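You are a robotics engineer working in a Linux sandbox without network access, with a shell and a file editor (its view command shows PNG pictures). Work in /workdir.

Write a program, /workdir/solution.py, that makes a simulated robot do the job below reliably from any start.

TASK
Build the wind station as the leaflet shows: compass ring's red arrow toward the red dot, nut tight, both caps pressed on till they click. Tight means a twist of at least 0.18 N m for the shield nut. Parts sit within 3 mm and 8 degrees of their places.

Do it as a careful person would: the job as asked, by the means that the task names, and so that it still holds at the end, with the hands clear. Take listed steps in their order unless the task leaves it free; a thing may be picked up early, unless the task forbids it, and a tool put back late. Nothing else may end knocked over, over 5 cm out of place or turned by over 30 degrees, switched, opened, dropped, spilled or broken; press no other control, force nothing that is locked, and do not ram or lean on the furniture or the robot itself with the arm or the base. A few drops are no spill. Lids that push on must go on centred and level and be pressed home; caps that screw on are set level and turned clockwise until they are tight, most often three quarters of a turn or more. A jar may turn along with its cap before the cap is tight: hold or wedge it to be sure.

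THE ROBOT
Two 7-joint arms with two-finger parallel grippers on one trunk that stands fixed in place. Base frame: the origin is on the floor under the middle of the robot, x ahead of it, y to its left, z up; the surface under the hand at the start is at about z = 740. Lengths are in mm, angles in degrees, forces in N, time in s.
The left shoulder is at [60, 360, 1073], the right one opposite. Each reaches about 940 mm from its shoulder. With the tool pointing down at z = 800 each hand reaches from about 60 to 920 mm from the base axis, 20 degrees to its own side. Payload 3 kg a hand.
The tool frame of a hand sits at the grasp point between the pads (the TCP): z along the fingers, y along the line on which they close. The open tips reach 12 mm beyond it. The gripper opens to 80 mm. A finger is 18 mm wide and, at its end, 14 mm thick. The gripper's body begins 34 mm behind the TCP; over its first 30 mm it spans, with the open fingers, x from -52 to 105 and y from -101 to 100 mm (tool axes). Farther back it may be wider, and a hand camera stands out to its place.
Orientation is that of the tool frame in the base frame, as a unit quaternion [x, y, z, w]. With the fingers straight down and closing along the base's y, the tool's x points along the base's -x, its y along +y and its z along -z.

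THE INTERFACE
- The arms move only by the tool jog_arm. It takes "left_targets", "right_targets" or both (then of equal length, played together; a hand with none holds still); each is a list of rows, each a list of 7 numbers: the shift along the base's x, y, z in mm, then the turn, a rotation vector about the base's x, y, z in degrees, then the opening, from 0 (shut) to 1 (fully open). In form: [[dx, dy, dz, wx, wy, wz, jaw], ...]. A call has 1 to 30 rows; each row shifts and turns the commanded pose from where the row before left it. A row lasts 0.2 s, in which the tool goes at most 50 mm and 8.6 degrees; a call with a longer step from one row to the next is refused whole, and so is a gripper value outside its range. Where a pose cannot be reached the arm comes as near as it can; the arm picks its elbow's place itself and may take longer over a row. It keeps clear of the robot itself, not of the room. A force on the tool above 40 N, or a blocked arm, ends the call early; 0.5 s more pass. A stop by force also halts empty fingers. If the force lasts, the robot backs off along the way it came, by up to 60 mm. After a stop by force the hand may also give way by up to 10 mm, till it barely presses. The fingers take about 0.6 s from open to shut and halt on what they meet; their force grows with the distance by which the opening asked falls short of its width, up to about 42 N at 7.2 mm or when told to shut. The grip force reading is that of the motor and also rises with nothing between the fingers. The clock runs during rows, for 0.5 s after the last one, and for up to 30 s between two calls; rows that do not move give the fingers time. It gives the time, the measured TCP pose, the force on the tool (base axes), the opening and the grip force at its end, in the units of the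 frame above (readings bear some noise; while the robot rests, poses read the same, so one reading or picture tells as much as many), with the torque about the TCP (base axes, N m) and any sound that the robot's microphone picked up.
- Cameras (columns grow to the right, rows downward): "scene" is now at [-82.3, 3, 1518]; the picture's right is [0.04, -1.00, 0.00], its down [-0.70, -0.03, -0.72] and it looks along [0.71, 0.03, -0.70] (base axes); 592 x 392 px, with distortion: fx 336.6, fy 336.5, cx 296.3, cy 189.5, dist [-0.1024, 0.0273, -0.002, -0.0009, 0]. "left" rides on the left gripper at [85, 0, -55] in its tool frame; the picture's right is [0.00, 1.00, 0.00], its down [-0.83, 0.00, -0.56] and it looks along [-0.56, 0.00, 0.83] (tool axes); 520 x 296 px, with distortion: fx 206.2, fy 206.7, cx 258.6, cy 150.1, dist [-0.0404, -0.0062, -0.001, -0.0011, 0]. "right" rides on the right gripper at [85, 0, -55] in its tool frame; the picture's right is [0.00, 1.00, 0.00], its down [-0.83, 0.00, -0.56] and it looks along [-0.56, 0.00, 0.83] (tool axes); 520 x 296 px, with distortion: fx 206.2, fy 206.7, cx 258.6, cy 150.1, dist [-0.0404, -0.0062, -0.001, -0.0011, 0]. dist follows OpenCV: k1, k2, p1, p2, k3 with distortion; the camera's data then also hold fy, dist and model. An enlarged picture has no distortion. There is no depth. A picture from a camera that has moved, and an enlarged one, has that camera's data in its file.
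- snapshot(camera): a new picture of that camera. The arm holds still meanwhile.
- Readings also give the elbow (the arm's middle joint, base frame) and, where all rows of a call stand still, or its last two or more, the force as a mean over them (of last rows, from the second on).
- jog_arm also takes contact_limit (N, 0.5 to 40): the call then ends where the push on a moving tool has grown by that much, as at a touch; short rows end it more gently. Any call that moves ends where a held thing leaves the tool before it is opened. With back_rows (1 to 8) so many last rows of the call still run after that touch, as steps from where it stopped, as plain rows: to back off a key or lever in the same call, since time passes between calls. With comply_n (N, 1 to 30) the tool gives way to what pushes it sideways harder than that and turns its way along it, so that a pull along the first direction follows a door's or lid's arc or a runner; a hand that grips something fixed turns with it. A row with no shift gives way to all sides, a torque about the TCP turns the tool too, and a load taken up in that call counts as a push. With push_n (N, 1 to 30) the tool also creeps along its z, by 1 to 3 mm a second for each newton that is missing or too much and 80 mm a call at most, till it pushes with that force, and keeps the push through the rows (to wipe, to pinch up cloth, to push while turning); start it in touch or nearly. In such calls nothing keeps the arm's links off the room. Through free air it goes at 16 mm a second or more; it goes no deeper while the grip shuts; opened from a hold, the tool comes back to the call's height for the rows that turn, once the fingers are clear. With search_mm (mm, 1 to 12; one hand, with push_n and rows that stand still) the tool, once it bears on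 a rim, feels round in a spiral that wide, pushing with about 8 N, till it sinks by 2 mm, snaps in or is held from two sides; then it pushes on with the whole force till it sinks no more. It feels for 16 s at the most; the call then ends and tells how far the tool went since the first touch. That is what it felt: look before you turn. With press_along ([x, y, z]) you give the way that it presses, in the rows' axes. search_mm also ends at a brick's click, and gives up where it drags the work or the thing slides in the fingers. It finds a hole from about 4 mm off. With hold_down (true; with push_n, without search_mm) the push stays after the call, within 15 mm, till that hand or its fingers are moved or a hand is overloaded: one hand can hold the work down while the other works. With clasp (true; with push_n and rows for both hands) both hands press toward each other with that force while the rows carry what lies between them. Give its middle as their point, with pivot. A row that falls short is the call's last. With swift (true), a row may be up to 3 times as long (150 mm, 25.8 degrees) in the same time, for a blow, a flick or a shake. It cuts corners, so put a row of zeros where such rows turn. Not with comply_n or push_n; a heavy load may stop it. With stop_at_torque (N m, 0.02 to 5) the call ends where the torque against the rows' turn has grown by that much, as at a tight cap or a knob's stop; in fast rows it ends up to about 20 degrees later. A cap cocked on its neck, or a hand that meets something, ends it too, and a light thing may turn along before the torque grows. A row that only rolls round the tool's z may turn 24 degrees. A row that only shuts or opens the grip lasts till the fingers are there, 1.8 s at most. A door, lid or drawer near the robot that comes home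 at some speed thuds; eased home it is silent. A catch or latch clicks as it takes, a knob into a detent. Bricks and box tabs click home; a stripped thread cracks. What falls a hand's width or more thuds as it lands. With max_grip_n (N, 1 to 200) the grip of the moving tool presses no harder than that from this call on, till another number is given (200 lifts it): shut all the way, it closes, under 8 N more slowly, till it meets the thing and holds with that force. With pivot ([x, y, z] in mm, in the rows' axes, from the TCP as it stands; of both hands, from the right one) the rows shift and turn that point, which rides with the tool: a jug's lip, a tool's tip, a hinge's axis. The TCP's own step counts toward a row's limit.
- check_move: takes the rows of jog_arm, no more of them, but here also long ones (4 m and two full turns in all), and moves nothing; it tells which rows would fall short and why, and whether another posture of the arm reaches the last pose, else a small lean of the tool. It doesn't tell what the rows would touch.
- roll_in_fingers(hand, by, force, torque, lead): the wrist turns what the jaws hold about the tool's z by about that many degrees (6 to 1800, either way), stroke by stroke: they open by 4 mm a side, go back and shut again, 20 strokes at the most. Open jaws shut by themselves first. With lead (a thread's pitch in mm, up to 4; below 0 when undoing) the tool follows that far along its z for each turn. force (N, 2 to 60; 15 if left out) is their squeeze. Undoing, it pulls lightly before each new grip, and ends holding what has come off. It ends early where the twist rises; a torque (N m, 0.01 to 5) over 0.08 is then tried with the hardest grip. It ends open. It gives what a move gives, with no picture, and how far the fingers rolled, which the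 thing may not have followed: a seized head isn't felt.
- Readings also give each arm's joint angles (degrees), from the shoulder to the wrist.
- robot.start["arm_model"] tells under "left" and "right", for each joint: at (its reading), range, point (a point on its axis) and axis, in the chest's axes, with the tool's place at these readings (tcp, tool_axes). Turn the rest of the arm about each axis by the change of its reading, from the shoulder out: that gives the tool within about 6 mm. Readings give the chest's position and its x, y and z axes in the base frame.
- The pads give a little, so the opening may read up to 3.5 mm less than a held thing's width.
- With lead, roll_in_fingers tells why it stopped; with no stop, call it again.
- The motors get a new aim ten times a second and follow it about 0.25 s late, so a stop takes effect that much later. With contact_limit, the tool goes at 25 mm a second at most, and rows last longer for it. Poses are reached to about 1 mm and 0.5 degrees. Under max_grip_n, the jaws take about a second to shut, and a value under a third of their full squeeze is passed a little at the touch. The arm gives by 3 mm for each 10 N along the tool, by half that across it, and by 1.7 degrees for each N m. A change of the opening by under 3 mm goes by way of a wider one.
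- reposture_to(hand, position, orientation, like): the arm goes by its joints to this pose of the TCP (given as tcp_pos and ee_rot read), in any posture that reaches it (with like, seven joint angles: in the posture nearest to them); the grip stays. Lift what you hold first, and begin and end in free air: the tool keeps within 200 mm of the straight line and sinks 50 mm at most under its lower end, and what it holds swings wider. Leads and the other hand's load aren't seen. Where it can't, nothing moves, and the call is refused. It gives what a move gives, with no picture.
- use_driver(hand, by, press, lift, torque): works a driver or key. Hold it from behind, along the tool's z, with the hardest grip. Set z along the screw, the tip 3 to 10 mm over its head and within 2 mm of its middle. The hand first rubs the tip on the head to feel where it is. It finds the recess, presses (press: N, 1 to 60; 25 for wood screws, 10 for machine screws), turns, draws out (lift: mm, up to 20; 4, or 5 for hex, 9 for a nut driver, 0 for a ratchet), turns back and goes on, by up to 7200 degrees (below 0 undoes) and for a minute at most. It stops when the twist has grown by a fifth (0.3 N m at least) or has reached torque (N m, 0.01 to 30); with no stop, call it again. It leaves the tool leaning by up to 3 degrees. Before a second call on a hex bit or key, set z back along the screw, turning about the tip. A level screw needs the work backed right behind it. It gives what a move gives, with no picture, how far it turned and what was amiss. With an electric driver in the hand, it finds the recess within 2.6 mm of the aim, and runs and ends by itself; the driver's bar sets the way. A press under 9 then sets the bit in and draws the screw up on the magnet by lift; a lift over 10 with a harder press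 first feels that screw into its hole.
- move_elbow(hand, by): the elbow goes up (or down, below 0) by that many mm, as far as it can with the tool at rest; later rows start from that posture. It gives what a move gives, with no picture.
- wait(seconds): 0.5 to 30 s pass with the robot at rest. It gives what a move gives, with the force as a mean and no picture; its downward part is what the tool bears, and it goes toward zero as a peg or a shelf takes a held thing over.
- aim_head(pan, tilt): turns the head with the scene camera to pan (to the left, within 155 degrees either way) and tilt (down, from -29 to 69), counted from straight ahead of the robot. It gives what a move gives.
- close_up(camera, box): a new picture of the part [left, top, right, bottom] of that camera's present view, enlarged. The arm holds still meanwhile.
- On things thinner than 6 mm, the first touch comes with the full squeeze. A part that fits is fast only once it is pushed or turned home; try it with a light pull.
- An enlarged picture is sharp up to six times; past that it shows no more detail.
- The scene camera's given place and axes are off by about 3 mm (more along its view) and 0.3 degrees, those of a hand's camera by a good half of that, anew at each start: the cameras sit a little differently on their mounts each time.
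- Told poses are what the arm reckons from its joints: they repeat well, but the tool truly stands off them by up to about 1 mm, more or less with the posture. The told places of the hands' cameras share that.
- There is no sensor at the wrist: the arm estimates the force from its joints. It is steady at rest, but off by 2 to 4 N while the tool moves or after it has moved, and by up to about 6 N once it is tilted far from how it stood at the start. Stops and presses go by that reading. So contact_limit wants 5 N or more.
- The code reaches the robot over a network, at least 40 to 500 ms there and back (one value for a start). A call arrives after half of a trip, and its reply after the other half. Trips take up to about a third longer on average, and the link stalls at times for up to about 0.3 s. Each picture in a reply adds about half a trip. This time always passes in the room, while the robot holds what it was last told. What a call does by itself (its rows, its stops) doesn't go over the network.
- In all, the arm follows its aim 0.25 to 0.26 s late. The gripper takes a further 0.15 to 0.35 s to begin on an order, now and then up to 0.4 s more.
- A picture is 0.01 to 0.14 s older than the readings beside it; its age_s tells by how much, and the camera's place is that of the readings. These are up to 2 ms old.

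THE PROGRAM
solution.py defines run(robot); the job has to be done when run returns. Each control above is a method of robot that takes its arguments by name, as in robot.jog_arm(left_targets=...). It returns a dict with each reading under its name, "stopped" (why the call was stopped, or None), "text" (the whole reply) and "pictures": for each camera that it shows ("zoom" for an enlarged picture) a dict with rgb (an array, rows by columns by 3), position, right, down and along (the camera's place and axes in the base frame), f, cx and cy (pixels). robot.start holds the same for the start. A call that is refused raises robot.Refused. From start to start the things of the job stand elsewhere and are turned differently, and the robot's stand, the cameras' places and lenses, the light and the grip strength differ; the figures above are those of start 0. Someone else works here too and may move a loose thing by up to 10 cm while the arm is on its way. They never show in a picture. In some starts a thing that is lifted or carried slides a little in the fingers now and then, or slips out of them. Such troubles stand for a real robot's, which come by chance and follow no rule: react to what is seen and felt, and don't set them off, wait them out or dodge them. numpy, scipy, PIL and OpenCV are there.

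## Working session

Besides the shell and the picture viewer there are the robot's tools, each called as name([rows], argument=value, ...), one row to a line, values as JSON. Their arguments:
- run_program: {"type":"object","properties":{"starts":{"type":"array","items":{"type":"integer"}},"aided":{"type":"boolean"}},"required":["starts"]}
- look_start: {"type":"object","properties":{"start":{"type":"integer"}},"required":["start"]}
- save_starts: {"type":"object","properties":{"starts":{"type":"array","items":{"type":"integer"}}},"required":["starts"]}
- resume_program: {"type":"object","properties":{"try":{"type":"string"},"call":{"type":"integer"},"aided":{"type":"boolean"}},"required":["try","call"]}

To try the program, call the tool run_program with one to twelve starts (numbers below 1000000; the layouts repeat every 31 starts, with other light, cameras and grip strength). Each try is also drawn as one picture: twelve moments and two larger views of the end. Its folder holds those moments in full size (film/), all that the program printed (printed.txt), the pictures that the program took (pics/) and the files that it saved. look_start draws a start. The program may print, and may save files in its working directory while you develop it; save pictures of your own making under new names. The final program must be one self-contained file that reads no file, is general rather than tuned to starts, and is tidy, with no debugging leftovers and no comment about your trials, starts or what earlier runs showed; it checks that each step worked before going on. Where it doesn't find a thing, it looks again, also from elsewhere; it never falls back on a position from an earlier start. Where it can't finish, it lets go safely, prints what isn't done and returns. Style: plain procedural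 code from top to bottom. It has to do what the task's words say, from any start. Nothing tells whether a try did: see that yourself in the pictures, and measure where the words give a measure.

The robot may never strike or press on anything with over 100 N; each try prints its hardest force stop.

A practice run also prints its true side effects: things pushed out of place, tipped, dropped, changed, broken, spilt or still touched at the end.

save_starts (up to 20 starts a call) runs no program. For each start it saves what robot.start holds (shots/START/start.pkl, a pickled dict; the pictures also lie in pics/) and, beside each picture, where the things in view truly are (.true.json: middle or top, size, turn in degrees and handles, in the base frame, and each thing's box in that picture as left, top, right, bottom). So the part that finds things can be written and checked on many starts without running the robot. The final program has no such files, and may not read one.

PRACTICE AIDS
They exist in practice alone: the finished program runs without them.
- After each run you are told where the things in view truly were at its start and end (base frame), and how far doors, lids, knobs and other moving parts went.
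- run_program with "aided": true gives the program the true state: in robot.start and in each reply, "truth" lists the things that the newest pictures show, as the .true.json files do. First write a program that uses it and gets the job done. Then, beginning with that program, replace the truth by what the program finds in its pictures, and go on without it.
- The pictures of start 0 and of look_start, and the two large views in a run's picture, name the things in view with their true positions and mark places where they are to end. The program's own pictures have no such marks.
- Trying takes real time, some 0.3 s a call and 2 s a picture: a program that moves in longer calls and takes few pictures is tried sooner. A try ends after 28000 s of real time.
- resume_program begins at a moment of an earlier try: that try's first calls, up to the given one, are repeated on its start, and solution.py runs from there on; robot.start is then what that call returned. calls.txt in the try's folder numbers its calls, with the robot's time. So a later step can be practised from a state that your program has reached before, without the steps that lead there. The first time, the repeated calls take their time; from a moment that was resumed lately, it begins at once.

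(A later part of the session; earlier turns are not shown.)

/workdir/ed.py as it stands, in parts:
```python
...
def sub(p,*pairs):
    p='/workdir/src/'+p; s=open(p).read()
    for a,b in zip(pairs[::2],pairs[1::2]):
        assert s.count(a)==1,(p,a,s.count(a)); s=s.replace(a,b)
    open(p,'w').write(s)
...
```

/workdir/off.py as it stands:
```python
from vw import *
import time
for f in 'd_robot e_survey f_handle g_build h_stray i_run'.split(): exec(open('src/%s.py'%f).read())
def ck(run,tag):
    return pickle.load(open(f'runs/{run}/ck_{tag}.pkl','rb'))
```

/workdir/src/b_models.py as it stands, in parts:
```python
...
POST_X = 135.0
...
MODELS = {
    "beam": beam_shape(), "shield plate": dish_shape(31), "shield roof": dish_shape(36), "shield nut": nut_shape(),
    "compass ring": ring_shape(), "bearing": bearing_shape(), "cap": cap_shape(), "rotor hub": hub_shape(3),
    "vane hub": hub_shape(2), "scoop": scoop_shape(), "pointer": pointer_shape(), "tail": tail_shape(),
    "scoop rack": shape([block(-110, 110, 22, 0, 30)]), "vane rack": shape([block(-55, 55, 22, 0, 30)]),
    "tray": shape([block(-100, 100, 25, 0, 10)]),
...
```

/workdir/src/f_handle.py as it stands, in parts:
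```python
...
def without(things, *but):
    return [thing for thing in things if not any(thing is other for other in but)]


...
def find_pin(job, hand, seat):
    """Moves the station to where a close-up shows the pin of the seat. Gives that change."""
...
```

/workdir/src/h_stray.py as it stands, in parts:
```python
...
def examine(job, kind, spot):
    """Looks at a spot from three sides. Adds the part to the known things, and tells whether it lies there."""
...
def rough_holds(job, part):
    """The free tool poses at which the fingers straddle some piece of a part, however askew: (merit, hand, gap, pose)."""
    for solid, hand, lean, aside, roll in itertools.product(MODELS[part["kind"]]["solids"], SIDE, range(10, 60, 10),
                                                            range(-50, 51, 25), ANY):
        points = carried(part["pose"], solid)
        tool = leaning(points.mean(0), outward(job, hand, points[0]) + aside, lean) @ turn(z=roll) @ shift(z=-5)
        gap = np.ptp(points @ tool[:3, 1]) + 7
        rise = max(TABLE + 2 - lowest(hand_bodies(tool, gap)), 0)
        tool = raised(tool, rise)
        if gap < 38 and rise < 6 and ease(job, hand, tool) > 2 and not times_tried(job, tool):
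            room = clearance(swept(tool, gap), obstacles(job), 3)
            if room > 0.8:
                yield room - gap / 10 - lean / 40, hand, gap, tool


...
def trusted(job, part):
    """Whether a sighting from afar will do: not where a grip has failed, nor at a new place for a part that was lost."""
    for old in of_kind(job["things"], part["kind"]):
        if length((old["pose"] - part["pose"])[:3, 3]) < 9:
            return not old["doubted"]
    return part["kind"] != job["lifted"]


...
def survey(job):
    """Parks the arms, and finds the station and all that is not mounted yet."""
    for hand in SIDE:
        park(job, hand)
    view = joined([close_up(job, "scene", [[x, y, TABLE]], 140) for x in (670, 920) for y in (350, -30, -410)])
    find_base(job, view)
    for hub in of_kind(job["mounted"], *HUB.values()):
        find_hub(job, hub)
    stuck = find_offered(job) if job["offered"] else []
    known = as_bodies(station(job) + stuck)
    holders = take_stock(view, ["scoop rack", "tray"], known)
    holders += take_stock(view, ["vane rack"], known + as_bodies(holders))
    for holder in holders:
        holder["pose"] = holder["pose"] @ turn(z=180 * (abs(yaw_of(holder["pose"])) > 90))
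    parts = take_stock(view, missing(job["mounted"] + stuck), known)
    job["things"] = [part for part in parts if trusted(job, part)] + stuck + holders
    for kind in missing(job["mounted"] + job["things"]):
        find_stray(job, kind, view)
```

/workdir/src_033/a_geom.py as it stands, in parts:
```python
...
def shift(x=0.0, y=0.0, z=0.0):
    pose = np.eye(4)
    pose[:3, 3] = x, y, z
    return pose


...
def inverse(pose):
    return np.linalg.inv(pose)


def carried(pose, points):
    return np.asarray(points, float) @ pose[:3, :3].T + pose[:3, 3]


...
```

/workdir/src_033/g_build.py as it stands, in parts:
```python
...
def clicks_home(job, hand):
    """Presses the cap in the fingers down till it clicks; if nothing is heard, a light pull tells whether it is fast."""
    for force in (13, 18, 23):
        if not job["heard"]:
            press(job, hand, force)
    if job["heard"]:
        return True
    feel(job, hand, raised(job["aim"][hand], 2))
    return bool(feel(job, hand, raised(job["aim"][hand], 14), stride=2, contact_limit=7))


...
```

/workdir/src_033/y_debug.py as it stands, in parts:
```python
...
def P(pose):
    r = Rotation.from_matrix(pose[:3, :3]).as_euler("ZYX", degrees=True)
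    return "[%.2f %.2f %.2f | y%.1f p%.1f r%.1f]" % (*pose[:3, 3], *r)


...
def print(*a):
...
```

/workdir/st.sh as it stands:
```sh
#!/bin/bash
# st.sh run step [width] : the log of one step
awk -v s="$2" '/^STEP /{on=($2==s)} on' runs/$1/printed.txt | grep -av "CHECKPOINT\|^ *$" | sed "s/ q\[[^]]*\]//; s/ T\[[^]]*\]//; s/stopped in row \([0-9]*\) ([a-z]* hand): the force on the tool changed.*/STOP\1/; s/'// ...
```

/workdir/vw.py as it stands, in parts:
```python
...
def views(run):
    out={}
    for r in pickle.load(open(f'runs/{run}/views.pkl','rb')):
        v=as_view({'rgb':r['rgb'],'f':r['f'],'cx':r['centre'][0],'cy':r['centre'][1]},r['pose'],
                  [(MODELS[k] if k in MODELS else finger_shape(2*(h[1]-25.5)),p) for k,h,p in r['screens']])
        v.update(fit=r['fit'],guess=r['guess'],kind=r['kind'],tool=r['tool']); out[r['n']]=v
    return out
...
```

```bash
cd /workdir && ./st.sh 033_start157 10 170 | grep -v -E "^FIT .* (beam|shield)" | head -70; echo ======; ./st.sh 033_start158 10 170 | head -40
```

```text
STEP 10 mount [right,compass ring]
538.3 r [648.4,-145.8,841.4] F[1.3,-0.3,0.9] w79.6 g0  
540.3 r [637.9,-157.2,805.7] F[-0.1,-1.0,-0.6] w79.6 g0  
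FIT 51 compass ring 0.92 [637.66 -156.70 739.97 | y8.0 p0.0 r0.0] d=[-0.8,0.3,-0.0,0.0,0.0,-0.2] none
PLAN right compass ring [638.00 -157.12 756.13 | y128.0 p-35.0 r180.0] w 58 grip [0.27 -0.47 16.16 | y120.0 p-35.0 r180.0]
545.5 r [637.6,-156.2,755.4] F[0.7,-1.0,1.8] w71.8 g0 {cl9} 
546.6 r [637.6,-157.2,756.7] F[1.9,-2.1,0.2] w71.8 g0  
548.5 r [637.6,-157.2,756.4] F[1.3,-1.9,-0.4] w56.6 g21  
550.2 r [637.7,-157.6,782.4] F[-0.2,-1.1,-0.5] w56.6 g21  
553.0 r [686.0,-149.5,819.4] F[0.5,-1.4,0.3] w0.0 g17  stopped in row 11 (right hand): the held thing left the tool; the commanded
Trouble with the compass ring: a move of the right hand was stopped in row 11 (right hand): the held thing left the tool; the commanded pose is now the measured one
554.2 r wai [685.6,-149.4,819.5] F[0.6,-0.8,0.8] w0.0 g17 {seconds: 0.5} 
557.4 r [685.3,-149.9,929.7] F[0.6,-0.7,-0.6] w14.0 g0 {max_grip_n: 200} 
561.7 r [480.1,-499.9,980.0] F[-0.6,0.1,0.1] w14.0 g0  
570.1 r [754.9,-171.1,904.8] F[-1.7,-0.3,-2.0] w80.0 g0  
572.4 r [755.4,-36.5,905.0] F[-1.8,-1.4,-1.9] w80.0 g0  
STOCK 55 2 [(tray,[626.0,-2.0],0.0),(scoop rack,[706.0,269.0],0.0)]
STOCK 56 1 [(vane rack,[934.0,-351.0],0.0)]
STOCK 57 12 [(vane hub,[616.0,-337.0],0.0),(rotor hub,[668.0,163.0],0.0),(cap,[635.0,-77.0],0.0),(cap,[630.0,-27.0],0.0),(compass ring,[664.0,-149.0],0.0),(scoop,[634.0,2
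SPOTS compass ring [[980.0,-158.0],[970.0,-94.0],[918.0,214.0]]
592.5 r [872.3,-181.8,909.4] F[-1.6,-0.9,-1.7] w80.0 g0  
594.4 r [896.6,-66.9,910.1] F[-0.3,-0.9,-1.0] w80.0 g0  
597.0 r [941.8,-275.0,909.9] F[-1.8,-0.6,-1.7] w80.0 g0  
LOCATE compass ring [980.0,-158.0,754.0] None
FIT 58 compass ring 0.00 [0.00 0.00 -500.00 | y0.0 p0.0 r0.0] d=[-980.0,158.0,-1254.0,0.0,0.0,0.0] none
FIT 59 compass ring 0.00 [0.00 0.00 -500.00 | y0.0 p0.0 r0.0] d=[-980.0,158.0,-1254.0,0.0,0.0,0.0] none
FIT 60 compass ring 0.00 [0.00 0.00 -500.00 | y0.0 p0.0 r0.0] d=[-980.0,158.0,-1254.0,0.0,0.0,0.0] none
618.8 r [864.9,-124.5,910.0] F[-0.9,-0.7,-1.5] w80.0 g0  
620.8 r [873.2,-12.4,909.6] F[-0.8,-0.4,-0.5] w80.0 g0  
623.5 r [933.0,-214.7,909.8] F[-1.1,-1.2,-0.2] w80.0 g0  
LOCATE compass ring [970.0,-94.0,754.0] None
FIT 61 compass ring 0.00 [0.00 0.00 -500.00 | y0.0 p0.0 r0.0] d=[-970.0,94.0,-1254.0,0.0,0.0,0.0] none
FIT 62 compass ring 0.00 [0.00 0.00 -500.00 | y0.0 p0.0 r0.0] d=[-970.0,94.0,-1254.0,0.0,0.0,0.0] none
FIT 63 compass ring 0.00 [0.00 0.00 -500.00 | y0.0 p0.0 r0.0] d=[-970.0,94.0,-1254.0,0.0,0.0,0.0] none
648.1 r [479.7,-499.6,979.5] F[-0.2,-0.4,0.9] w80.0 g0  
651.7 l [809.5,232.0,910.2] F[-1.5,-1.4,-0.4] w80.0 g0  
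653.8 l [906.6,327.7,909.7] F[-1.6,-1.7,-0.3] w80.0 g0  
656.4 l [870.1,110.0,910.3] F[-1.2,-0.7,-1.2] w80.0 g0  
LOCATE compass ring [918.0,214.0,754.0] None
FIT 64 compass ring 0.00 [0.00 0.00 -500.00 | y0.0 p0.0 r0.0] d=[-918.0,-214.0,-1254.0,0.0,0.0,0.0] none
FIT 65 compass ring 0.00 [0.00 0.00 -500.00 | y0.0 p0.0 r0.0] d=[-918.0,-214.0,-1254.0,0.0,0.0,0.0] none
FIT 66 compass ring 0.00 [0.00 0.00 -500.00 | y0.0 p0.0 r0.0] d=[-918.0,-214.0,-1254.0,0.0,0.0,0.0] none
683.7 l [480.0,500.0,980.0] F[0.4,-0.9,-0.3] w80.0 g0  
688.2 r [819.8,-170.3,910.6] F[-1.6,-0.4,-2.3] w80.0 g0  
SPOTS compass ring [[808.0,-108.0],[948.0,164.0],[982.0,-164.0]]
691.0 r [704.4,-142.3,909.5] F[-1.1,-1.0,-1.7] w80.0 g0  
693.1 r [744.6,-13.0,909.8] F[-1.3,-1.8,-0.8] w80.0 g0  
695.8 r [815.2,-221.6,909.7] F[-1.7,-0.4,-0.7] w80.0 g0  
LOCATE compass ring [808.0,-108.0,754.0] None
FIT 67 compass ring 0.00 [0.00 0.00 -500.00 | y0.0 p0.0 r0.0] d=[-808.0,108.0,-1254.0,0.0,0.0,0.0] none
FIT 68 compass ring 0.00 [0.00 0.00 -500.00 | y0.0 p0.0 r0.0] d=[-808.0,108.0,-1254.0,0.0,0.0,0.0] none
FIT 69 compass ring 0.00 [0.00 0.00 -500.00 | y0.0 p0.0 r0.0] d=[-808.0,108.0,-1254.0,0.0,0.0,0.0] none
715.2 r [479.9,-499.7,979.9] F[1.2,0.0,0.6] w80.0 g0  
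718.7 l [840.1,187.3,910.0] F[-1.6,-1.0,-1.1] w80.0 g0  
720.8 l [942.5,278.0,909.9] F[-1.3,-0.8,-0.6] w80.0 g0  
723.5 l [895.4,62.8,910.0] F[-1.1,-0.7,-0.9] w80.0 g0  
LOCATE compass ring [948.0,164.0,754.0] None
FIT 70 compass ring 0.00 [0.00 0.00 -500.00 | y0.0 p0.0 r0.0] d=[-948.0,-164.0,-1254.0,0.0,0.0,0.0] none
FIT 71 compass ring 0.00 [0.00 0.00 -500.00 | y0.0 p0.0 r0.0] d=[-948.0,-164.0,-1254.0,0.0,0.0,0.0] none
FIT 72 compass ring 0.00 [0.00 0.00 -500.00 | y0.0 p0.0 r0.0] d=[-948.0,-164.0,-1254.0,0.0,0.0,0.0] none
742.2 l [479.7,499.9,980.0] F[-0.4,-2.1,-0.1] w80.0 g0  
746.0 r [874.1,-186.9,909.0] F[-2.0,-1.1,-1.0] w80.0 g0  
747.9 r [898.9,-72.6,909.6] F[-1.6,-0.8,-0.1] w80.0 g0  
750.6 r [944.0,-280.5,909.5] F[-0.6,-0.1,-0.9] w80.0 g0  
LOCATE compass ring [982.0,-164.0,754.0] None
FIT 73 compass ring 0.00 [0.00 0.00 -500.00 | y0.0 p0.0 r0.0] d=[-982.0,164.0,-1254.0,0.0,0.0,0.0] none
FIT 74 compass ring 0.00 [0.00 0.00 -500.00 | y0.0 p0.0 r0.0] d=[-982.0,164.0,-1254.0,0.0,0.0,0.0] none
FIT 75 compass ring 0.00 [0.00 0.00 -500.00 | y0.0 p0.0 r0.0] d=[-982.0,164.0,-1254.0,0.0,0.0,0.0] none
771.9 r [479.7,-499.8,979.9] F[-0.1,0.8,0.2] w80.0 g0  
775.6 l [819.8,129.2,910.2] F[0.0,-1.9,-0.5] w80.0 g0  
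======
STEP 10 mount [right,compass ring]
517.5 r [616.5,-183.7,806.3] F[-0.5,-2.4,1.9] w80.0 g0  
FIT 51 compass ring 0.93 [615.71 -182.78 740.08 | y35.5 p0.0 r0.0] d=[-0.7,0.7,0.1,0.0,0.0,-0.3] none
PLAN right compass ring [615.93 -182.29 756.24 | y-114.5 p-35.0 r180.0] w 58 grip [0.47 0.27 16.16 | y-150.0 p-35.0 r180.0]
522.9 r [615.0,-182.4,756.0] F[0.0,-3.2,2.6] w72.0 g0 {cl9} 
524.1 r [616.1,-182.6,756.2] F[1.0,-2.0,0.9] w72.0 g0  
525.9 r [616.0,-182.4,756.2] F[0.7,-2.3,0.8] w0.0 g34  
Trouble with the compass ring: the fingers missed the compass ring
527.2 r wai [616.0,-182.4,756.2] F[1.0,-2.2,1.0] w0.0 g34 {seconds: 0.5} 
531.2 r [616.5,-182.6,930.2] F[0.3,-1.9,1.4] w14.0 g0 {max_grip_n: 200} 
534.0 r [479.4,-499.7,980.1] F[-0.5,0.7,0.8] w14.0 g0  
537.0 r rep [480.2,-500.4,979.8] F[0.1,-0.2,1.6] w14.0 g0 {hand: right,position: [480.0,-500.0,980.0],like: [0,10,0,125,0,50,-120],orientation: [0.8191520442889919,-0.573
STOCK 52 2 [(tray,[634.0,-20.0],0.0),(scoop rack,[827.0,292.0],0.0)]
STOCK 53 1 [(vane rack,[876.0,-259.0],0.0)]
STOCK 54 12 [(vane hub,[646.0,-332.0],0.0),(rotor hub,[639.0,137.0],0.0),(compass ring,[621.0,-248.0],0.0),(cap,[633.0,-95.0],0.0),(cap,[634.0,-45.0],0.0),(scoop,[752.0,2
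564.1 r [621.3,-247.2,805.9] F[-0.2,-2.2,1.3] w80.0 g0  
FIT 55 compass ring 0.94 [620.68 -247.66 740.08 | y35.7 p0.0 r0.0] d=[-0.8,0.5,0.1,0.0,0.0,-0.3] none
PLAN right compass ring [620.91 -247.17 756.24 | y-114.3 p-35.0 r180.0] w 58 grip [0.47 0.27 16.16 | y-150.0 p-35.0 r180.0]
568.9 r [620.6,-247.0,756.0] F[0.0,-1.6,1.0] w72.0 g0 {cl9} 
570.8 r [620.6,-247.1,756.0] F[-0.2,-1.1,0.5] w55.7 g44  
572.6 r [620.6,-246.5,782.0] F[0.1,-1.4,1.7] w55.7 g44  
577.9 r [787.1,-192.3,880.9] F[2.4,2.4,0.8] w55.7 g44  
FIT 56 other 0.86 [829.53 -32.94 740.41 | y-90.1 p0.0 r0.0] d=[0.2,-0.1,0.0,0.0,0.0,0.0] none
FIT 57 other 0.72 [829.53 -32.92 740.41 | y-90.1 p0.0 r0.0] d=[0.0,0.0,0.0,0.0,0.0,0.0] none
580.2 r [828.3,-168.3,876.9] F[1.1,1.5,2.4] w55.7 g44  
FIT 58 compass ring 0.88 [-9.10 -0.02 13.41 | y-145.2 p29.8 r-160.9] d=[-0.4,0.3,0.1,0.0,0.0,-0.2] none
FIT 59 compass ring 0.88 [-9.18 -0.03 13.45 | y-145.1 p29.9 r-160.9] d=[-0.5,0.3,0.1,0.1,-0.1,-0.2] none
GOAL [829.00 -168.04 794.62 | y29.6 p-34.9 r180.0]
585.0 r [828.7,-167.6,825.4] F[1.8,1.6,1.2] w55.7 g44 {cl9} 
586.2 r [828.8,-167.7,825.5] F[2.4,2.3,1.2] w55.7 g44  
589.6 r [829.4,-167.8,794.2] F[2.1,1.5,1.9] w55.7 g44 {cl8} 
PART [0.4,0.2,-0.4,-0.2,0.1,-0.1]
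591.6 r [828.9,-168.3,816.3] F[2.3,2.8,1.3] w66.7 g0  
593.2 r [828.9,-168.2,841.0] F[1.2,1.4,2.4] w79.8 g0  
FIT 60 compass ring 0.86 [829.74 -168.26 777.66 | y-179.8 p-0.3 r0.3] d=[0.6,-0.3,-2.8,-0.3,0.3,0.4] none
SITS compass ring True [0.6,-0.3,-0.8,-0.3,0.3,0.4]
595.7 r wai [828.8,-168.2,840.7] F[1.5,2.1,2.4] w79.8 g0 {seconds: 0.5} 
```

```bash
cd /workdir && cat > /tmp/p.py <<'EOF'
import sys; sys.path.insert(0,'/workdir')
from ed import *
sub('h_stray.py','''    job["things"] = [part for part in parts if trusted(job, part)] + stuck + holders
''','''    job["things"] = [part for part in parts if trusted(job, part)] + stuck + holders
    for part in without(parts, *job["things"]):
        examine(job, part["kind"], carried(part["pose"], MODELS[part["kind"]]["middle"]))
''')
EOF
python3 /tmp/p.py
cat > d51.py <<'EOF'
import off
from off import *
run='033_start159'
V=views(run)
ps=search
def s2(*a,**k):
    r=ps(*a,**k); print('  ',P(r[0]),round(r[1],2)); return r
off.search=s2
for tag,n in (('16',107),):
    job=ck(run,tag); job['load']=None
    off.close_up=lambda job,hand,*a: dict(V[n],screens=V[n]['screens'][:1])
    b=job['beam']['pose']; print(P(b))
    find_pin(job,'left',b@shift(-POST_X,0,98))
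import glob
for run in sorted(glob.glob('runs/033_*')):
    run=run[5:]
    job=ck(run,'16'); b=job['beam']['pose']
    print(run,[(m['kind'],carried(inverse(b),m['pose'][:3,3]).round(1).tolist()) for m in job['mounted'] if 'hub' in m['kind']])
EOF
python3 d51.py; for s in 155 156 157 158 159 160 161 162 163 164 165 166; do echo $s $(awk '/^STEP 9 /,/^STEP 10 /' runs/033_start$s/printed.txt | grep "max_grip_n': 28" | sed -E 's/.* T\[([^]]*)\].*/\1/' | awk -F, '{v=$3+0; if(v>m)m=v; n++} END{print n, m}'); done
```

```text
[830.54 -35.73 739.04 | y-90.3 p0.0 r0.0]
   [827.75 -37.25 739.04 | y-90.3 p0.0 r0.0] 0.6
   [827.39 -37.26 739.04 | y-90.3 p0.0 r0.0] 0.78
033_start155 [('rotor hub', [-135.0, 0.0, 73.0]), ('vane hub', [134.8, 0.0, 73.0])]
033_start156 [('rotor hub', [-135.0, 0.1, 73.0]), ('vane hub', [135.0, -0.3, 73.0])]
033_start157 [('rotor hub', [-135.1, -0.0, 73.0]), ('vane hub', [134.4, -0.1, 73.0])]
033_start158 [('rotor hub', [-134.4, 0.1, 73.0]), ('vane hub', [135.2, 0.2, 73.0])]
033_start159 [('rotor hub', [-135.4, -3.6, 73.0]), ('vane hub', [134.7, -0.6, 73.0])]
033_start160 [('rotor hub', [-134.9, 0.2, 73.0]), ('vane hub', [135.1, 0.1, 73.0])]
033_start161 [('rotor hub', [-135.1, -0.5, 73.0]), ('vane hub', [135.0, -0.1, 73.0])]
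033_start162 [('rotor hub', [-134.9, 0.0, 73.0]), ('vane hub', [135.0, 0.2, 73.0])]
033_start163 [('rotor hub', [-135.1, 0.0, 73.0]), ('vane hub', [134.8, -0.1, 73.0])]
033_start164 [('rotor hub', [-134.9, 0.2, 73.0]), ('vane hub', [135.2, -0.1, 73.0])]
033_start165 [('rotor hub', [-135.2, -0.1, 73.0]), ('vane hub', [135.1, -0.2, 73.0])]
033_start166 [('rotor hub', [-135.2, 0.5, 73.0]), ('vane hub', [135.1, 0.3, 73.0])]
155 20 0.83
156 20 0.55
157 60 0.29
158 70 0.4
159 70 0.42
160 20 0.72
161 20 0.5
162 20 0.54
163 70 0.46
164 20 0.64
165 20 0.56
166 70 0.58
```

```bash
cd /workdir && ./st.sh 033_start159 13 170 | tail -22; ./st.sh 033_start159 12 170 | grep -E "FIT .* other|PART|SITS"; ./st.sh 033_start157 9 150 | tail -75 | cut -c1-120 | awk 'NR%1==0' | tail -50
```

```text
664.6 l [753.0,170.4,781.9] F[-1.7,-0.1,-0.9] w16.7 g43  
671.0 l [761.6,116.4,879.0] F[-2.2,0.7,-0.8] w16.7 g43  
FIT 88 other 0.48 [831.30 -37.65 739.04 | y-90.3 p0.0 r0.0] d=[0.2,-0.1,0.0,0.0,0.0,0.0] none
FIT 89 other 0.77 [831.20 -37.76 739.04 | y-90.3 p0.0 r0.0] d=[-0.1,-0.1,0.0,0.0,0.0,0.0] none
673.4 l [807.8,103.6,876.4] F[-1.1,0.9,-1.9] w16.7 g44  
FIT 90 rotor hub 0.76 [22.03 -0.06 19.30 | y-180.0 p7.9 r179.9] d=[-0.3,0.6,-0.0,-0.0,0.2,0.0] none
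FIT 91 rotor hub 0.75 [21.83 -0.17 19.46 | y-179.9 p8.0 r179.9] d=[-0.5,0.5,0.1,0.0,0.1,0.1] none
GOAL [808.31 103.66 828.11 | y-15.3 p-7.9 r179.9]
676.8 l [807.8,103.8,865.5] F[-0.6,0.3,-2.3] w16.7 g43 {cl9} 
677.8 l [809.0,103.9,865.5] F[-2.2,0.1,-1.8] w16.7 g44  
678.8 l [807.9,104.1,866.4] F[-2.4,1.3,-1.0] w16.7 g44  
679.8 l [808.7,103.4,865.7] F[-2.1,-0.1,-0.6] w16.7 g43  
681.7 l [808.5,103.6,861.0] F[-0.8,0.4,-0.7] w16.7 g43 {cl8} STOP7
701.3 l [804.4,103.8,828.8] F[-0.3,0.5,5.8] w16.7 g43 {push_n: 6,press_along: [0,0,-1],search_mm: 3.5} 
>> the left tool went since the first touch: [-3.9,0.2,-0.4]
PART [-3.4,0.5,1.3,-0.4,-1.3,1.2]
703.3 l [803.2,103.8,845.7] F[-1.3,-1.2,-0.8] w25.7 g0  
705.3 l [803.0,104.1,870.9] F[-1.3,0.9,-1.2] w79.6 g0  
FIT 92 rotor hub 0.81 [828.68 97.63 813.05 | y166.1 p-0.2 r-0.1] d=[-3.3,0.4,-1.0,0.1,0.2,1.4] none
SITS rotor hub True [-3.3,0.4,1.0,0.1,0.2,1.4]
FIT 93 rotor hub 0.67 [828.35 97.69 812.04 | y166.1 p0.0 r0.0] d=[-3.6,0.4,0.0,0.0,0.0,1.4] none
709.3 l wai [803.0,104.1,870.9] F[-0.7,0.6,-1.0] w79.6 g0 {seconds: 0.5} 
FIT 82 other 0.48 [831.10 -37.58 739.04 | y-90.3 p0.0 r0.0] d=[0.3,-1.3,0.0,0.0,0.0,0.0] none
FIT 83 other 0.82 [831.09 -37.58 739.04 | y-90.3 p0.0 r0.0] d=[-0.0,0.0,0.0,0.0,0.0,0.0] none
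PART [0.3,-0.3,1.7,-0.1,0.1,0.3]
SITS bearing True [0.1,-0.1,1.5,-0.1,-0.1,-0.0]
471.5 r [826.6,-36.3,861.1] F[2.0,-4.0,-1.2] w28.1 g21 {max_grip_n: 28} 
472.4 r [826.6,-36.3,861.0] F[0.9,-3.6,-0.1] w28.1 g21 {max_grip_n: 28} 
473.3 r [826.6,-36.2,861.0] F[1.9,-2.9,-1.7] w28.1 g21 {max_grip_n: 28} 
474.3 r [826.6,-36.2,861.0] F[1.4,-4.0,-0.5] w28.1 g21 {max_grip_n: 28} 
475.2 r [826.6,-36.2,861.0] F[-0.8,-5.7,-0.1] w28.1 g21 {max_grip_n: 28} 
476.2 r [826.6,-36.1,860.9] F[4.6,-3.3,-1.6] w28.1 g21 {max_grip_n: 28} 
477.1 r [826.6,-36.1,860.9] F[3.0,-3.3,0.0] w28.1 g21 {max_grip_n: 28} 
478.0 r [826.6,-36.0,860.9] F[4.3,-1.9,-0.1] w28.1 g22 {max_grip_n: 28} 
482.0 r [825.4,-35.5,861.7] F[-0.7,-1.7,-1.7] w38.2 g0  
483.1 r [826.3,-36.4,861.4] F[2.1,-3.2,-2.4] w28.1 g21 {max_grip_n: 28} 
484.1 r [826.2,-36.3,861.4] F[3.0,-4.0,-1.2] w28.1 g21 {max_grip_n: 28} 
485.1 r [826.2,-36.3,861.4] F[1.3,-3.2,-2.0] w28.1 g21 {max_grip_n: 28} 
486.0 r [826.0,-36.2,861.3] F[1.2,-3.3,-1.2] w28.1 g21 {max_grip_n: 28} 
486.9 r [825.9,-36.0,861.3] F[1.7,-3.0,-1.0] w28.1 g21 {max_grip_n: 28} 
487.9 r [826.1,-35.9,861.3] F[2.2,-4.3,-1.4] w28.5 g21 {max_grip_n: 28} 
488.9 r [826.4,-35.9,861.3] F[-0.7,-4.6,0.2] w28.9 g21 {max_grip_n: 28} 
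489.9 r [825.9,-35.8,861.4] F[-0.4,-5.1,-0.3] w29.2 g21 {max_grip_n: 28} 
490.8 r [825.6,-35.4,861.4] F[-1.0,-4.4,-1.2] w28.9 g21 {max_grip_n: 28} 
491.7 r [825.4,-35.2,861.3] F[-1.7,-4.5,-0.2] w28.1 g21 {max_grip_n: 28} 
495.7 r [825.5,-35.2,861.5] F[-0.1,-0.9,-0.2] w37.8 g0  
497.2 r [826.5,-36.3,861.3] F[0.3,-2.2,-1.5] w28.1 g21 {max_grip_n: 28} 
498.3 r [826.6,-36.1,861.3] F[0.6,-2.6,-2.4] w28.5 g20 {max_grip_n: 28} 
499.2 r [827.6,-35.6,861.2] F[4.6,-2.6,-2.1] w29.2 g20 {max_grip_n: 28} 
500.2 r [826.5,-36.2,861.0] F[0.7,-3.5,-1.1] w29.2 g21 {max_grip_n: 28} 
501.2 r [826.3,-36.1,860.9] F[2.8,-1.1,-1.2] w28.5 g21 {max_grip_n: 28} 
502.1 r [825.5,-35.9,861.1] F[0.8,-5.4,0.1] w28.1 g21 {max_grip_n: 28} 
503.1 r [826.7,-36.2,861.2] F[3.5,-3.0,-1.4] w29.2 g21 {max_grip_n: 28} 
504.0 r [826.0,-36.0,861.3] F[-0.7,-5.0,1.4] w29.2 g21 {max_grip_n: 28} 
505.0 r [825.1,-35.4,861.3] F[-0.9,-5.6,-0.3] w29.2 g22 {max_grip_n: 28} 
505.9 r [825.5,-35.5,861.2] F[-1.2,-4.8,0.5] w28.1 g21 {max_grip_n: 28} 
FIT 46 shield nut 0.61 [826.80 -35.44 841.82 | y15.1 p0.0 r0.0] d=[-0.4,-0.6,0.2,0.0,0.0,0.0] none
510.9 r [825.2,-35.7,861.2] F[-0.3,-0.3,-2.0] w38.2 g0  
512.3 r [825.8,-36.8,861.2] F[1.1,-2.8,-1.6] w28.5 g21 {max_grip_n: 28} 
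513.2 r [826.5,-36.1,861.3] F[2.6,-1.5,-1.1] w28.5 g21 {max_grip_n: 28} 
514.1 r [826.5,-36.1,861.3] F[3.6,-2.4,-2.0] w29.2 g21 {max_grip_n: 28} 
515.1 r [826.2,-36.2,861.3] F[1.8,-3.1,-1.1] w29.2 g21 {max_grip_n: 28} 
516.0 r [825.8,-36.3,861.3] F[0.9,-3.8,-2.0] w28.9 g21 {max_grip_n: 28} 
517.0 r [826.0,-36.2,861.3] F[0.8,-4.0,-0.6] w28.1 g22 {max_grip_n: 28} 
517.9 r [825.8,-36.2,861.3] F[1.5,-2.5,-1.9] w28.9 g22 {max_grip_n: 28} 
518.8 r [825.6,-36.1,861.3] F[0.9,-3.0,-2.5] w29.2 g21 {max_grip_n: 28} 
519.8 r [824.9,-35.6,861.3] F[-2.1,-3.2,-0.6] w29.2 g21 {max_grip_n: 28} 
520.7 r [825.1,-35.4,861.3] F[-1.9,-2.6,-0.2] w28.5 g21 {max_grip_n: 28} 
FIT 47 shield nut 0.64 [826.52 -35.75 841.82 | y15.1 p0.0 r0.0] d=[-0.3,-0.3,-0.0,0.0,0.0,0.0] none
523.6 r [825.2,-34.2,896.1] F[-0.8,0.9,-1.8] w38.2 g0 {max_grip_n: 200} 
526.8 r [751.2,-171.3,904.1] F[-0.9,0.1,-1.6] w79.6 g0  
529.0 r [750.4,-34.8,904.8] F[-1.4,-0.9,-2.0] w79.6 g0  
FIT 48 beam 0.81 [826.11 -35.69 739.74 | y-90.1 p0.0 r0.0] d=[-0.4,0.1,0.0,0.0,0.0,-0.2] none
FIT 49 beam 0.84 [826.20 -35.57 739.77 | y-90.1 p0.0 r0.0] d=[0.1,0.1,0.0,0.0,0.0,-0.0] none
FIT 50 beam 0.84 [826.20 -35.57 739.77 | y-90.1 p0.0 r0.0] d=[0.1,0.1,0.0,0.0,0.0,-0.0] none
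531.0 r wai [750.8,-34.9,904.3] F[-1.6,-1.7,-1.8] w79.6 g0 {seconds: 0.5} 
```

```bash
cd /workdir && python3 build.py final && python3 lint.py; cat lint.py build.py; wc solution.py
```

```text
1941 lines
unused globals: ['run']
long 1227 121
long 1635 122
long 1764 121
import ast,builtins,symtable,sys,collections,re
s=open('/workdir/solution.py').read()
top=symtable.symtable(s,'solution.py','exec'); G={x.get_name() for x in top.get_symbols() if x.is_assigned() or x.is_imported() or x.is_namespace()}
used=collections.Counter()
def walk(t):
    for x in t.get_symbols():
        if x.is_global() and x.is_referenced():
            used[x.get_name()]+=1
            if x.get_name() not in G and not hasattr(builtins,x.get_name()): print('UNDEFINED',x.get_name(),'in',t.get_name())
    for c in t.get_children(): walk(c)
walk(top)
print('unused globals:',sorted(g for g in G if not used[g] and len(re.findall(r'\b'+g+r'\b',s))<2))
tree=ast.parse(s); sig={}
for f in tree.body:
    if isinstance(f,ast.FunctionDef):
        a=f.args; sig[f.name]=(len(a.args)-len(a.defaults),99 if a.vararg else len(a.args),[x.arg for x in a.args])
        names=collections.Counter(n.id for n in ast.walk(f) if isinstance(n,ast.Name) and isinstance(n.ctx,ast.Load))
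        for n in {n.id for n in ast.walk(f) if isinstance(n,ast.Name) and isinstance(n.ctx,ast.Store)}|{x.arg for x in a.args}:
            if not names[n] and n!='_': print('unused local',n,'in',f.name)
            if n in G and n in sig|{g.name:0 for g in tree.body if isinstance(g,ast.FunctionDef)}: print('shadows',n,'in',f.name)
for c in ast.walk(tree):
    if isinstance(c,ast.Call) and isinstance(c.func,ast.Name) and c.func.id in sig and not any(isinstance(a,ast.Starred) for a in c.args):
        lo,hi,names=sig[c.func.id]; n=len(c.args)+sum(k.arg in names for k in c.keywords)
        if not lo<=n<=hi: print('ARGS',c.func.id,c.lineno)
for i,l in enumerate(s.split('\n')):
    if len(l)>120: print('long',i+1,len(l))
"""build.py main.py [checkpoint.pkl]  -> solution.py with the debug chunk; build.py final -> the plain program"""
import sys,glob,base64,zlib
parts=[f for f in sorted(glob.glob('/workdir/src/*.py')) if 'y_debug' not in f]
s=''.join(open(f).read().rstrip('\n').lstrip('\n')+'\n\n\n' for f in parts).rstrip('\n')+'\n'
if sys.argv[1]!='final':
    s+=open('/workdir/src/y_debug.py').read()
    if len(sys.argv)>2: s+='\nBLOB=%r\n'%base64.b64encode(zlib.compress(open(sys.argv[2],'rb').read()))
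    s+='\n'+open(sys.argv[1]).read()
compile(s,'solution.py','exec')
open('/workdir/solution.py','w').write(s); print(len(s.split('\n')),'lines')
 1940 12173 95036 solution.py
```

```bash
cd /workdir && cat > /tmp/p.py <<'EOF'
import sys; sys.path.insert(0,'/workdir')
from ed import *
sub('g_build.py','"""Presses the cap in the fingers down till it clicks; if nothing is heard, a light pull tells whether it is fast."""','"""Presses the held cap down till it clicks; if nothing is heard, a light pull tells whether it is fast."""')
sub('h_stray.py','"""The free tool poses at which the fingers straddle some piece of a part, however askew: (merit, hand, gap, pose)."""','"""The free tool poses that straddle some piece of a part, however askew, as (merit, hand, gap, pose)."""',
'"""Whether a sighting from afar will do: not where a grip has failed, nor at a new place for a part that was lost."""','"""Whether a sighting from afar will do: not where a grip has failed, nor at a new place for a lost part."""')
EOF
python3 /tmp/p.py && python3 build.py final && python3 lint.py && python3 build.py e0.py
```

```text
1941 lines
unused globals: ['run']
2157 lines
```

run_program(starts=[186,187,188,189,190,191,192,193,194,195,196,197])

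```text
start 186: the program ran to its end; ended at 1027 s after 529 calls; force stops 0; side effects: none; picture: runs/034_start186/film.png
truly, at the start (base frame, mm): spindle bearing middle [636.0, 63.0, 753.0], turned -98.0 degrees; spindle bearing middle [629.0, 14.0, 753.0], turned -98.0 degrees; rotor hub middle [624.0, 155.0, 752.0], turned -76.0 degrees; wind scoop middle [709.0, 313.0, 775.0], turned 102.0 degrees; wind scoop middle [782.0, 328.0, 775.0], turned 102.0 degrees; wind scoop middle [855.0, 344.0, 775.0], turned 102.0 degrees; compass ring middle [627.0, -185.0, 745.0], turned -45.0 degrees; vane hub middle [658.0, -304.0, 752.0], turned -79.0 degrees; vane tail middle [962.0, -305.0, 785.0], turned -106.0 degrees; vane pointer middle [907.0, -277.0, 768.0], turned -106.0 degrees; shield plate middle [717.0, 106.0, 751.0], turned -82.0 degrees; shield plate middle [731.0, -36.0, 751.0], turned -78.0 degrees; shield plate middle [730.0, -131.0, 751.0], turned -103.0 degrees; shield roof middle [824.0, -305.0, 751.0], turned -104.0 degrees; spindle cap middle [621.0, -35.0, 758.0], turned -98.0 degrees; spindle cap middle [614.0, -85.0, 758.0], turned -98.0 degrees
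truly, at the end (base frame, mm): spindle bearing middle [830.0, 102.0, 809.0], turned -93.0 degrees; spindle bearing middle [829.0, -168.0, 809.0], turned -135.0 degrees; rotor hub middle [826.0, 105.0, 825.0], turned 149.0 degrees; wind scoop middle [883.0, 124.0, 836.0], turned 29.0 degrees; wind scoop middle [785.0, 137.0, 836.0], turned 149.0 degrees; wind scoop middle [822.0, 46.0, 836.0], turned -91.0 degrees; compass ring middle [829.0, -168.0, 783.0], turned 90.0 degrees; vane hub middle [829.0, -168.0, 825.0], turned -91.0 degrees; vane tail middle [829.0, -226.0, 846.0], turned -91.0 degrees; vane pointer middle [830.0, -121.0, 829.0], turned 89.0 degrees; shield plate middle [830.0, -32.0, 812.0], turned -97.0 degrees; shield plate middle [829.0, -33.0, 794.0], turned -79.0 degrees; shield plate middle [829.0, -32.0, 776.0], turned -103.0 degrees; shield roof middle [830.0, -33.0, 830.0], turned -90.0 degrees; spindle cap middle [830.0, 103.0, 846.0], turned -84.0 degrees; spindle cap middle [829.0, -167.0, 846.0], turned -114.0 degrees
n is built.
 1027.1 r wai [479.9, -499.5, 980.0] F[-0.1, -0.1, -2.1] T[0.05, 0.14, 0.0] w46.1 g0 q[-18, -10, -1, 145, 0, 45, -128] {'seconds': 0.5} 
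CHECKPOINT end clock 1027.1




























































































































































































































































































































































































































































































































































































































































































































































































































































































































































































































































































































































































































































































































































































































































































































































































































































































































































































































































































































































































































































































































































































































































































































































































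 TROUBLES None step 26

start 187: the program ran to its end; ended at 974 s after 509 calls; force stops 0; side effects: none; picture: runs/034_start187/film.png
truly, at the start (base frame, mm): spindle bearing middle [596.0, 71.0, 753.0], turned -85.0 degrees; spindle bearing middle [600.0, 21.0, 753.0], turned -85.0 degrees; rotor hub middle [613.0, 167.0, 752.0], turned -85.0 degrees; wind scoop middle [665.0, 311.0, 775.0], turned 83.0 degrees; wind scoop middle [740.0, 302.0, 775.0], turned 83.0 degrees; wind scoop middle [814.0, 292.0, 775.0], turned 83.0 degrees; compass ring middle [629.0, -180.0, 745.0], turned -53.0 degrees; vane hub middle [772.0, -390.0, 752.0], turned -59.0 degrees; vane tail middle [928.0, -333.0, 785.0], turned -59.0 degrees; vane pointer middle [870.0, -354.0, 768.0], turned -59.0 degrees; shield plate middle [731.0, 72.0, 751.0], turned -84.0 degrees; shield plate middle [731.0, -25.0, 751.0], turned -81.0 degrees; shield plate middle [736.0, -115.0, 751.0], turned -90.0 degrees; shield roof middle [690.0, -293.0, 751.0], turned -91.0 degrees; spindle cap middle [604.0, -28.0, 758.0], turned -85.0 degrees; spindle cap middle [609.0, -78.0, 758.0], turned -85.0 degrees
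truly, at the end (base frame, mm): spindle bearing middle [830.0, 101.0, 809.0], turned -63.0 degrees; spindle bearing middle [829.0, -169.0, 809.0], turned -123.0 degrees; rotor hub middle [826.0, 104.0, 825.0], turned 149.0 degrees; wind scoop middle [883.0, 123.0, 836.0], turned 29.0 degrees; wind scoop middle [785.0, 136.0, 836.0], turned 149.0 degrees; wind scoop middle [823.0, 45.0, 836.0], turned -91.0 degrees; compass ring middle [829.0, -168.0, 783.0], turned 90.0 degrees; vane hub middle [829.0, -169.0, 825.0], turned -91.0 degrees; vane tail middle [828.0, -227.0, 846.0], turned -91.0 degrees; vane pointer middle [830.0, -122.0, 829.0], turned 89.0 degrees; shield plate middle [830.0, -34.0, 812.0], turned -99.0 degrees; shield plate middle [830.0, -33.0, 794.0], turned -81.0 degrees; shield plate middle [830.0, -34.0, 776.0], turned -90.0 degrees; shield roof middle [830.0, -34.0, 830.0], turned -77.0 degrees; spindle cap middle [830.0, 101.0, 846.0], turned -71.0 degrees; spindle cap middle [829.0, -169.0, 846.0], turned -70.0 degrees
n is built.
  974.1 r wai [480.1, -499.6, 980.1] F[-0.5, -2.7, 0.3] T[0.28, -0.16, 0.04] w46.2 g0 q[-18, -10, -1, 145, 0, 45, -128] {'seconds': 0.5} 
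CHECKPOINT end clock 974.1




























































































































































































































































































































































































































































































































































































































































































































































































































































































































































































































































































































































































































































































































































































































































































































































































































































































































































































































































































































































































































































































































































































































































































































































































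 TROUBLES None step 26

start 188: the program ran to its end; ended at 1269 s after 626 calls; force stops 0; side effects: none; picture: runs/034_start188/film.png
truly, at the start (base frame, mm): spindle bearing middle [622.0, 71.0, 753.0], turned -84.0 degrees; spindle bearing middle [628.0, 21.0, 753.0], turned -84.0 degrees; rotor hub middle [673.0, 156.0, 752.0], turned -75.0 degrees; wind scoop middle [637.0, 278.0, 775.0], turned 105.0 degrees; wind scoop middle [709.0, 298.0, 775.0], turned 105.0 degrees; wind scoop middle [781.0, 318.0, 775.0], turned 105.0 degrees; compass ring middle [638.0, -157.0, 745.0], turned -82.0 degrees; vane hub middle [619.0, -336.0, 752.0], turned -120.0 degrees; vane tail middle [962.0, -385.0, 785.0], turned -93.0 degrees; vane pointer middle [903.0, -370.0, 768.0], turned -93.0 degrees; shield plate middle [725.0, 48.0, 751.0], turned -92.0 degrees; shield plate middle [730.0, -40.0, 751.0], turned -95.0 degrees; shield plate middle [733.0, -175.0, 751.0], turned -85.0 degrees; shield roof middle [807.0, -294.0, 751.0], turned -89.0 degrees; spindle cap middle [633.0, -29.0, 758.0], turned -84.0 degrees; spindle cap middle [638.0, -79.0, 758.0], turned -84.0 degrees
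truly, at the end (base frame, mm): spindle bearing middle [827.0, 98.0, 809.0], turned -79.0 degrees; spindle bearing middle [826.0, -172.0, 809.0], turned -123.0 degrees; rotor hub middle [831.0, 100.0, 825.0], turned 28.0 degrees; wind scoop middle [880.0, 118.0, 836.0], turned 28.0 degrees; wind scoop middle [782.0, 133.0, 836.0], turned 148.0 degrees; wind scoop middle [818.0, 41.0, 836.0], turned -92.0 degrees; compass ring middle [826.0, -172.0, 783.0], turned 90.0 degrees; vane hub middle [826.0, -172.0, 825.0], turned -91.0 degrees; vane tail middle [826.0, -231.0, 846.0], turned -91.0 degrees; vane pointer middle [828.0, -126.0, 829.0], turned 89.0 degrees; shield plate middle [826.0, -37.0, 812.0], turned -107.0 degrees; shield plate middle [826.0, -37.0, 794.0], turned -96.0 degrees; shield plate middle [826.0, -37.0, 776.0], turned -86.0 degrees; shield roof middle [826.0, -37.0, 830.0], turned -74.0 degrees; spindle cap middle [827.0, 98.0, 846.0], turned -68.0 degrees; spindle cap middle [826.0, -172.0, 846.0], turned -54.0 degrees
0.22] w45.4 g0 q[-17, -10, -2, 145, 0, 45, -128] {'seconds': 0.5} 
CHECKPOINT end clock 1269.4


























































































































































































































































































































































































































































































































































































































































































































































































































































































































































































































































































































































































































































































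

































































































































































































































































































































































































































































































































































































































































































































































































































































































































































































































































































 TROUBLES [(18, 'the scoop does not go down to its seat'), (18, 'the fingers missed the scoop')] step 26

start 189: the program ran to its end; ended at 1118 s after 486 calls; force stops 0; side effects: none; picture: runs/034_start189/film.png
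truly, at the start (base frame, mm): spindle bearing middle [638.0, 56.0, 753.0], turned -92.0 degrees; spindle bearing middle [637.0, 6.0, 753.0], turned -92.0 degrees; rotor hub middle [640.0, 133.0, 752.0], turned -101.0 degrees; wind scoop middle [760.0, 320.0, 775.0], turned 93.0 degrees; wind scoop middle [835.0, 324.0, 775.0], turned 93.0 degrees; wind scoop middle [910.0, 328.0, 775.0], turned 93.0 degrees; compass ring middle [616.0, -183.0, 745.0], turned -54.0 degrees; vane hub middle [645.0, -332.0, 752.0], turned -74.0 degrees; vane tail middle [900.0, -297.0, 785.0], turned -101.0 degrees; vane pointer middle [843.0, -274.0, 768.0], turned -101.0 degrees; shield plate middle [725.0, 48.0, 751.0], turned -89.0 degrees; shield plate middle [722.0, -41.0, 751.0], turned -89.0 degrees; shield plate middle [735.0, -193.0, 751.0], turned -86.0 degrees; shield roof middle [730.0, -299.0, 751.0], turned -89.0 degrees; spindle cap middle [635.0, -44.0, 758.0], turned -92.0 degrees; spindle cap middle [633.0, -94.0, 758.0], turned -92.0 degrees
truly, at the end (base frame, mm): spindle bearing middle [830.0, 101.0, 809.0], turned -77.0 degrees; spindle bearing middle [829.0, -169.0, 809.0], turned -37.0 degrees; rotor hub middle [835.0, 103.0, 825.0], turned 29.0 degrees; wind scoop middle [883.0, 123.0, 836.0], turned 29.0 degrees; wind scoop middle [785.0, 136.0, 836.0], turned 149.0 degrees; wind scoop middle [823.0, 45.0, 836.0], turned -91.0 degrees; compass ring middle [829.0, -169.0, 783.0], turned 90.0 degrees; vane hub middle [829.0, -169.0, 825.0], turned -92.0 degrees; vane tail middle [827.0, -227.0, 846.0], turned -92.0 degrees; vane pointer middle [831.0, -122.0, 829.0], turned 88.0 degrees; shield plate middle [830.0, -34.0, 812.0], turned -104.0 degrees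; shield plate middle [830.0, -34.0, 794.0], turned -90.0 degrees; shield plate middle [830.0, -34.0, 776.0], turned -87.0 degrees; shield roof middle [830.0, -34.0, 830.0], turned -75.0 degrees; spindle cap middle [831.0, 101.0, 846.0], turned -78.0 degrees; spindle cap middle [829.0, -169.0, 846.0], turned -48.0 degrees
on is built.
 1117.9 r wai [480.7, -500.5, 979.8] F[1.6, 0.1, 1.0] T[-0.03, 0.13, 0.09] w46.2 g0 q[-40, -11, 22, 145, 6, 45, -133] {'seconds': 0.5} 
CHECKPOINT end clock 1117.9











































































































































































































































































































































































































































































































































































































































































































































































































































































































































































































































































































































































































































































































































































































































































































































































































































































































































































































































































































































































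
















































































































































































































































































































































































































 TROUBLES None step 26

start 190: the program ran to its end; ended at 1019 s after 494 calls; force stops 0; side effects: none; picture: runs/034_start190/film.png
truly, at the start (base frame, mm): spindle bearing middle [628.0, 37.0, 753.0], turned -94.0 degrees; spindle bearing middle [625.0, -13.0, 753.0], turned -94.0 degrees; rotor hub middle [728.0, 159.0, 752.0], turned -104.0 degrees; wind scoop middle [721.0, 298.0, 775.0], turned 80.0 degrees; wind scoop middle [795.0, 285.0, 775.0], turned 80.0 degrees; wind scoop middle [869.0, 271.0, 775.0], turned 80.0 degrees; compass ring middle [643.0, -198.0, 745.0], turned -52.0 degrees; vane hub middle [578.0, -220.0, 752.0], turned -88.0 degrees; vane tail middle [924.0, -387.0, 785.0], turned -79.0 degrees; vane pointer middle [862.0, -386.0, 768.0], turned -79.0 degrees; shield plate middle [710.0, 50.0, 751.0], turned -92.0 degrees; shield plate middle [734.0, -47.0, 751.0], turned -91.0 degrees; shield plate middle [725.0, -125.0, 751.0], turned -90.0 degrees; shield roof middle [732.0, -300.0, 751.0], turned -68.0 degrees; spindle cap middle [622.0, -63.0, 758.0], turned -94.0 degrees; spindle cap middle [619.0, -113.0, 758.0], turned -94.0 degrees
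truly, at the end (base frame, mm): spindle bearing middle [830.0, 104.0, 809.0], turned -77.0 degrees; spindle bearing middle [830.0, -166.0, 809.0], turned -36.0 degrees; rotor hub middle [830.0, 99.0, 825.0], turned -92.0 degrees; wind scoop middle [883.0, 126.0, 836.0], turned 28.0 degrees; wind scoop middle [785.0, 139.0, 836.0], turned 148.0 degrees; wind scoop middle [822.0, 48.0, 836.0], turned -92.0 degrees; compass ring middle [830.0, -166.0, 783.0], turned 90.0 degrees; vane hub middle [830.0, -166.0, 825.0], turned -91.0 degrees; vane tail middle [830.0, -224.0, 846.0], turned -91.0 degrees; vane pointer middle [831.0, -119.0, 829.0], turned 89.0 degrees; shield plate middle [831.0, -31.0, 812.0], turned -107.0 degrees; shield plate middle [830.0, -31.0, 794.0], turned -92.0 degrees; shield plate middle [830.0, -31.0, 776.0], turned -92.0 degrees; shield roof middle [831.0, -31.0, 830.0], turned -54.0 degrees; spindle cap middle [830.0, 104.0, 846.0], turned -80.0 degrees; spindle cap middle [830.0, -166.0, 846.0], turned -79.0 degrees
 is built.
 1018.8 r wai [480.1, -499.8, 979.9] F[-1.0, -1.1, -0.4] T[0.1, -0.22, 0.01] w46.0 g0 q[-38, -11, 20, 145, 5, 46, -133] {'seconds': 0.5} 
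CHECKPOINT end clock 1018.8




























































































































































































































































































































































































































































































































































































































































































































































































































































































































































































































































































































































































































































































































































































































































































































































































































































































































































































































































































































































































































































































































































































































































































































































































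 TROUBLES None step 26

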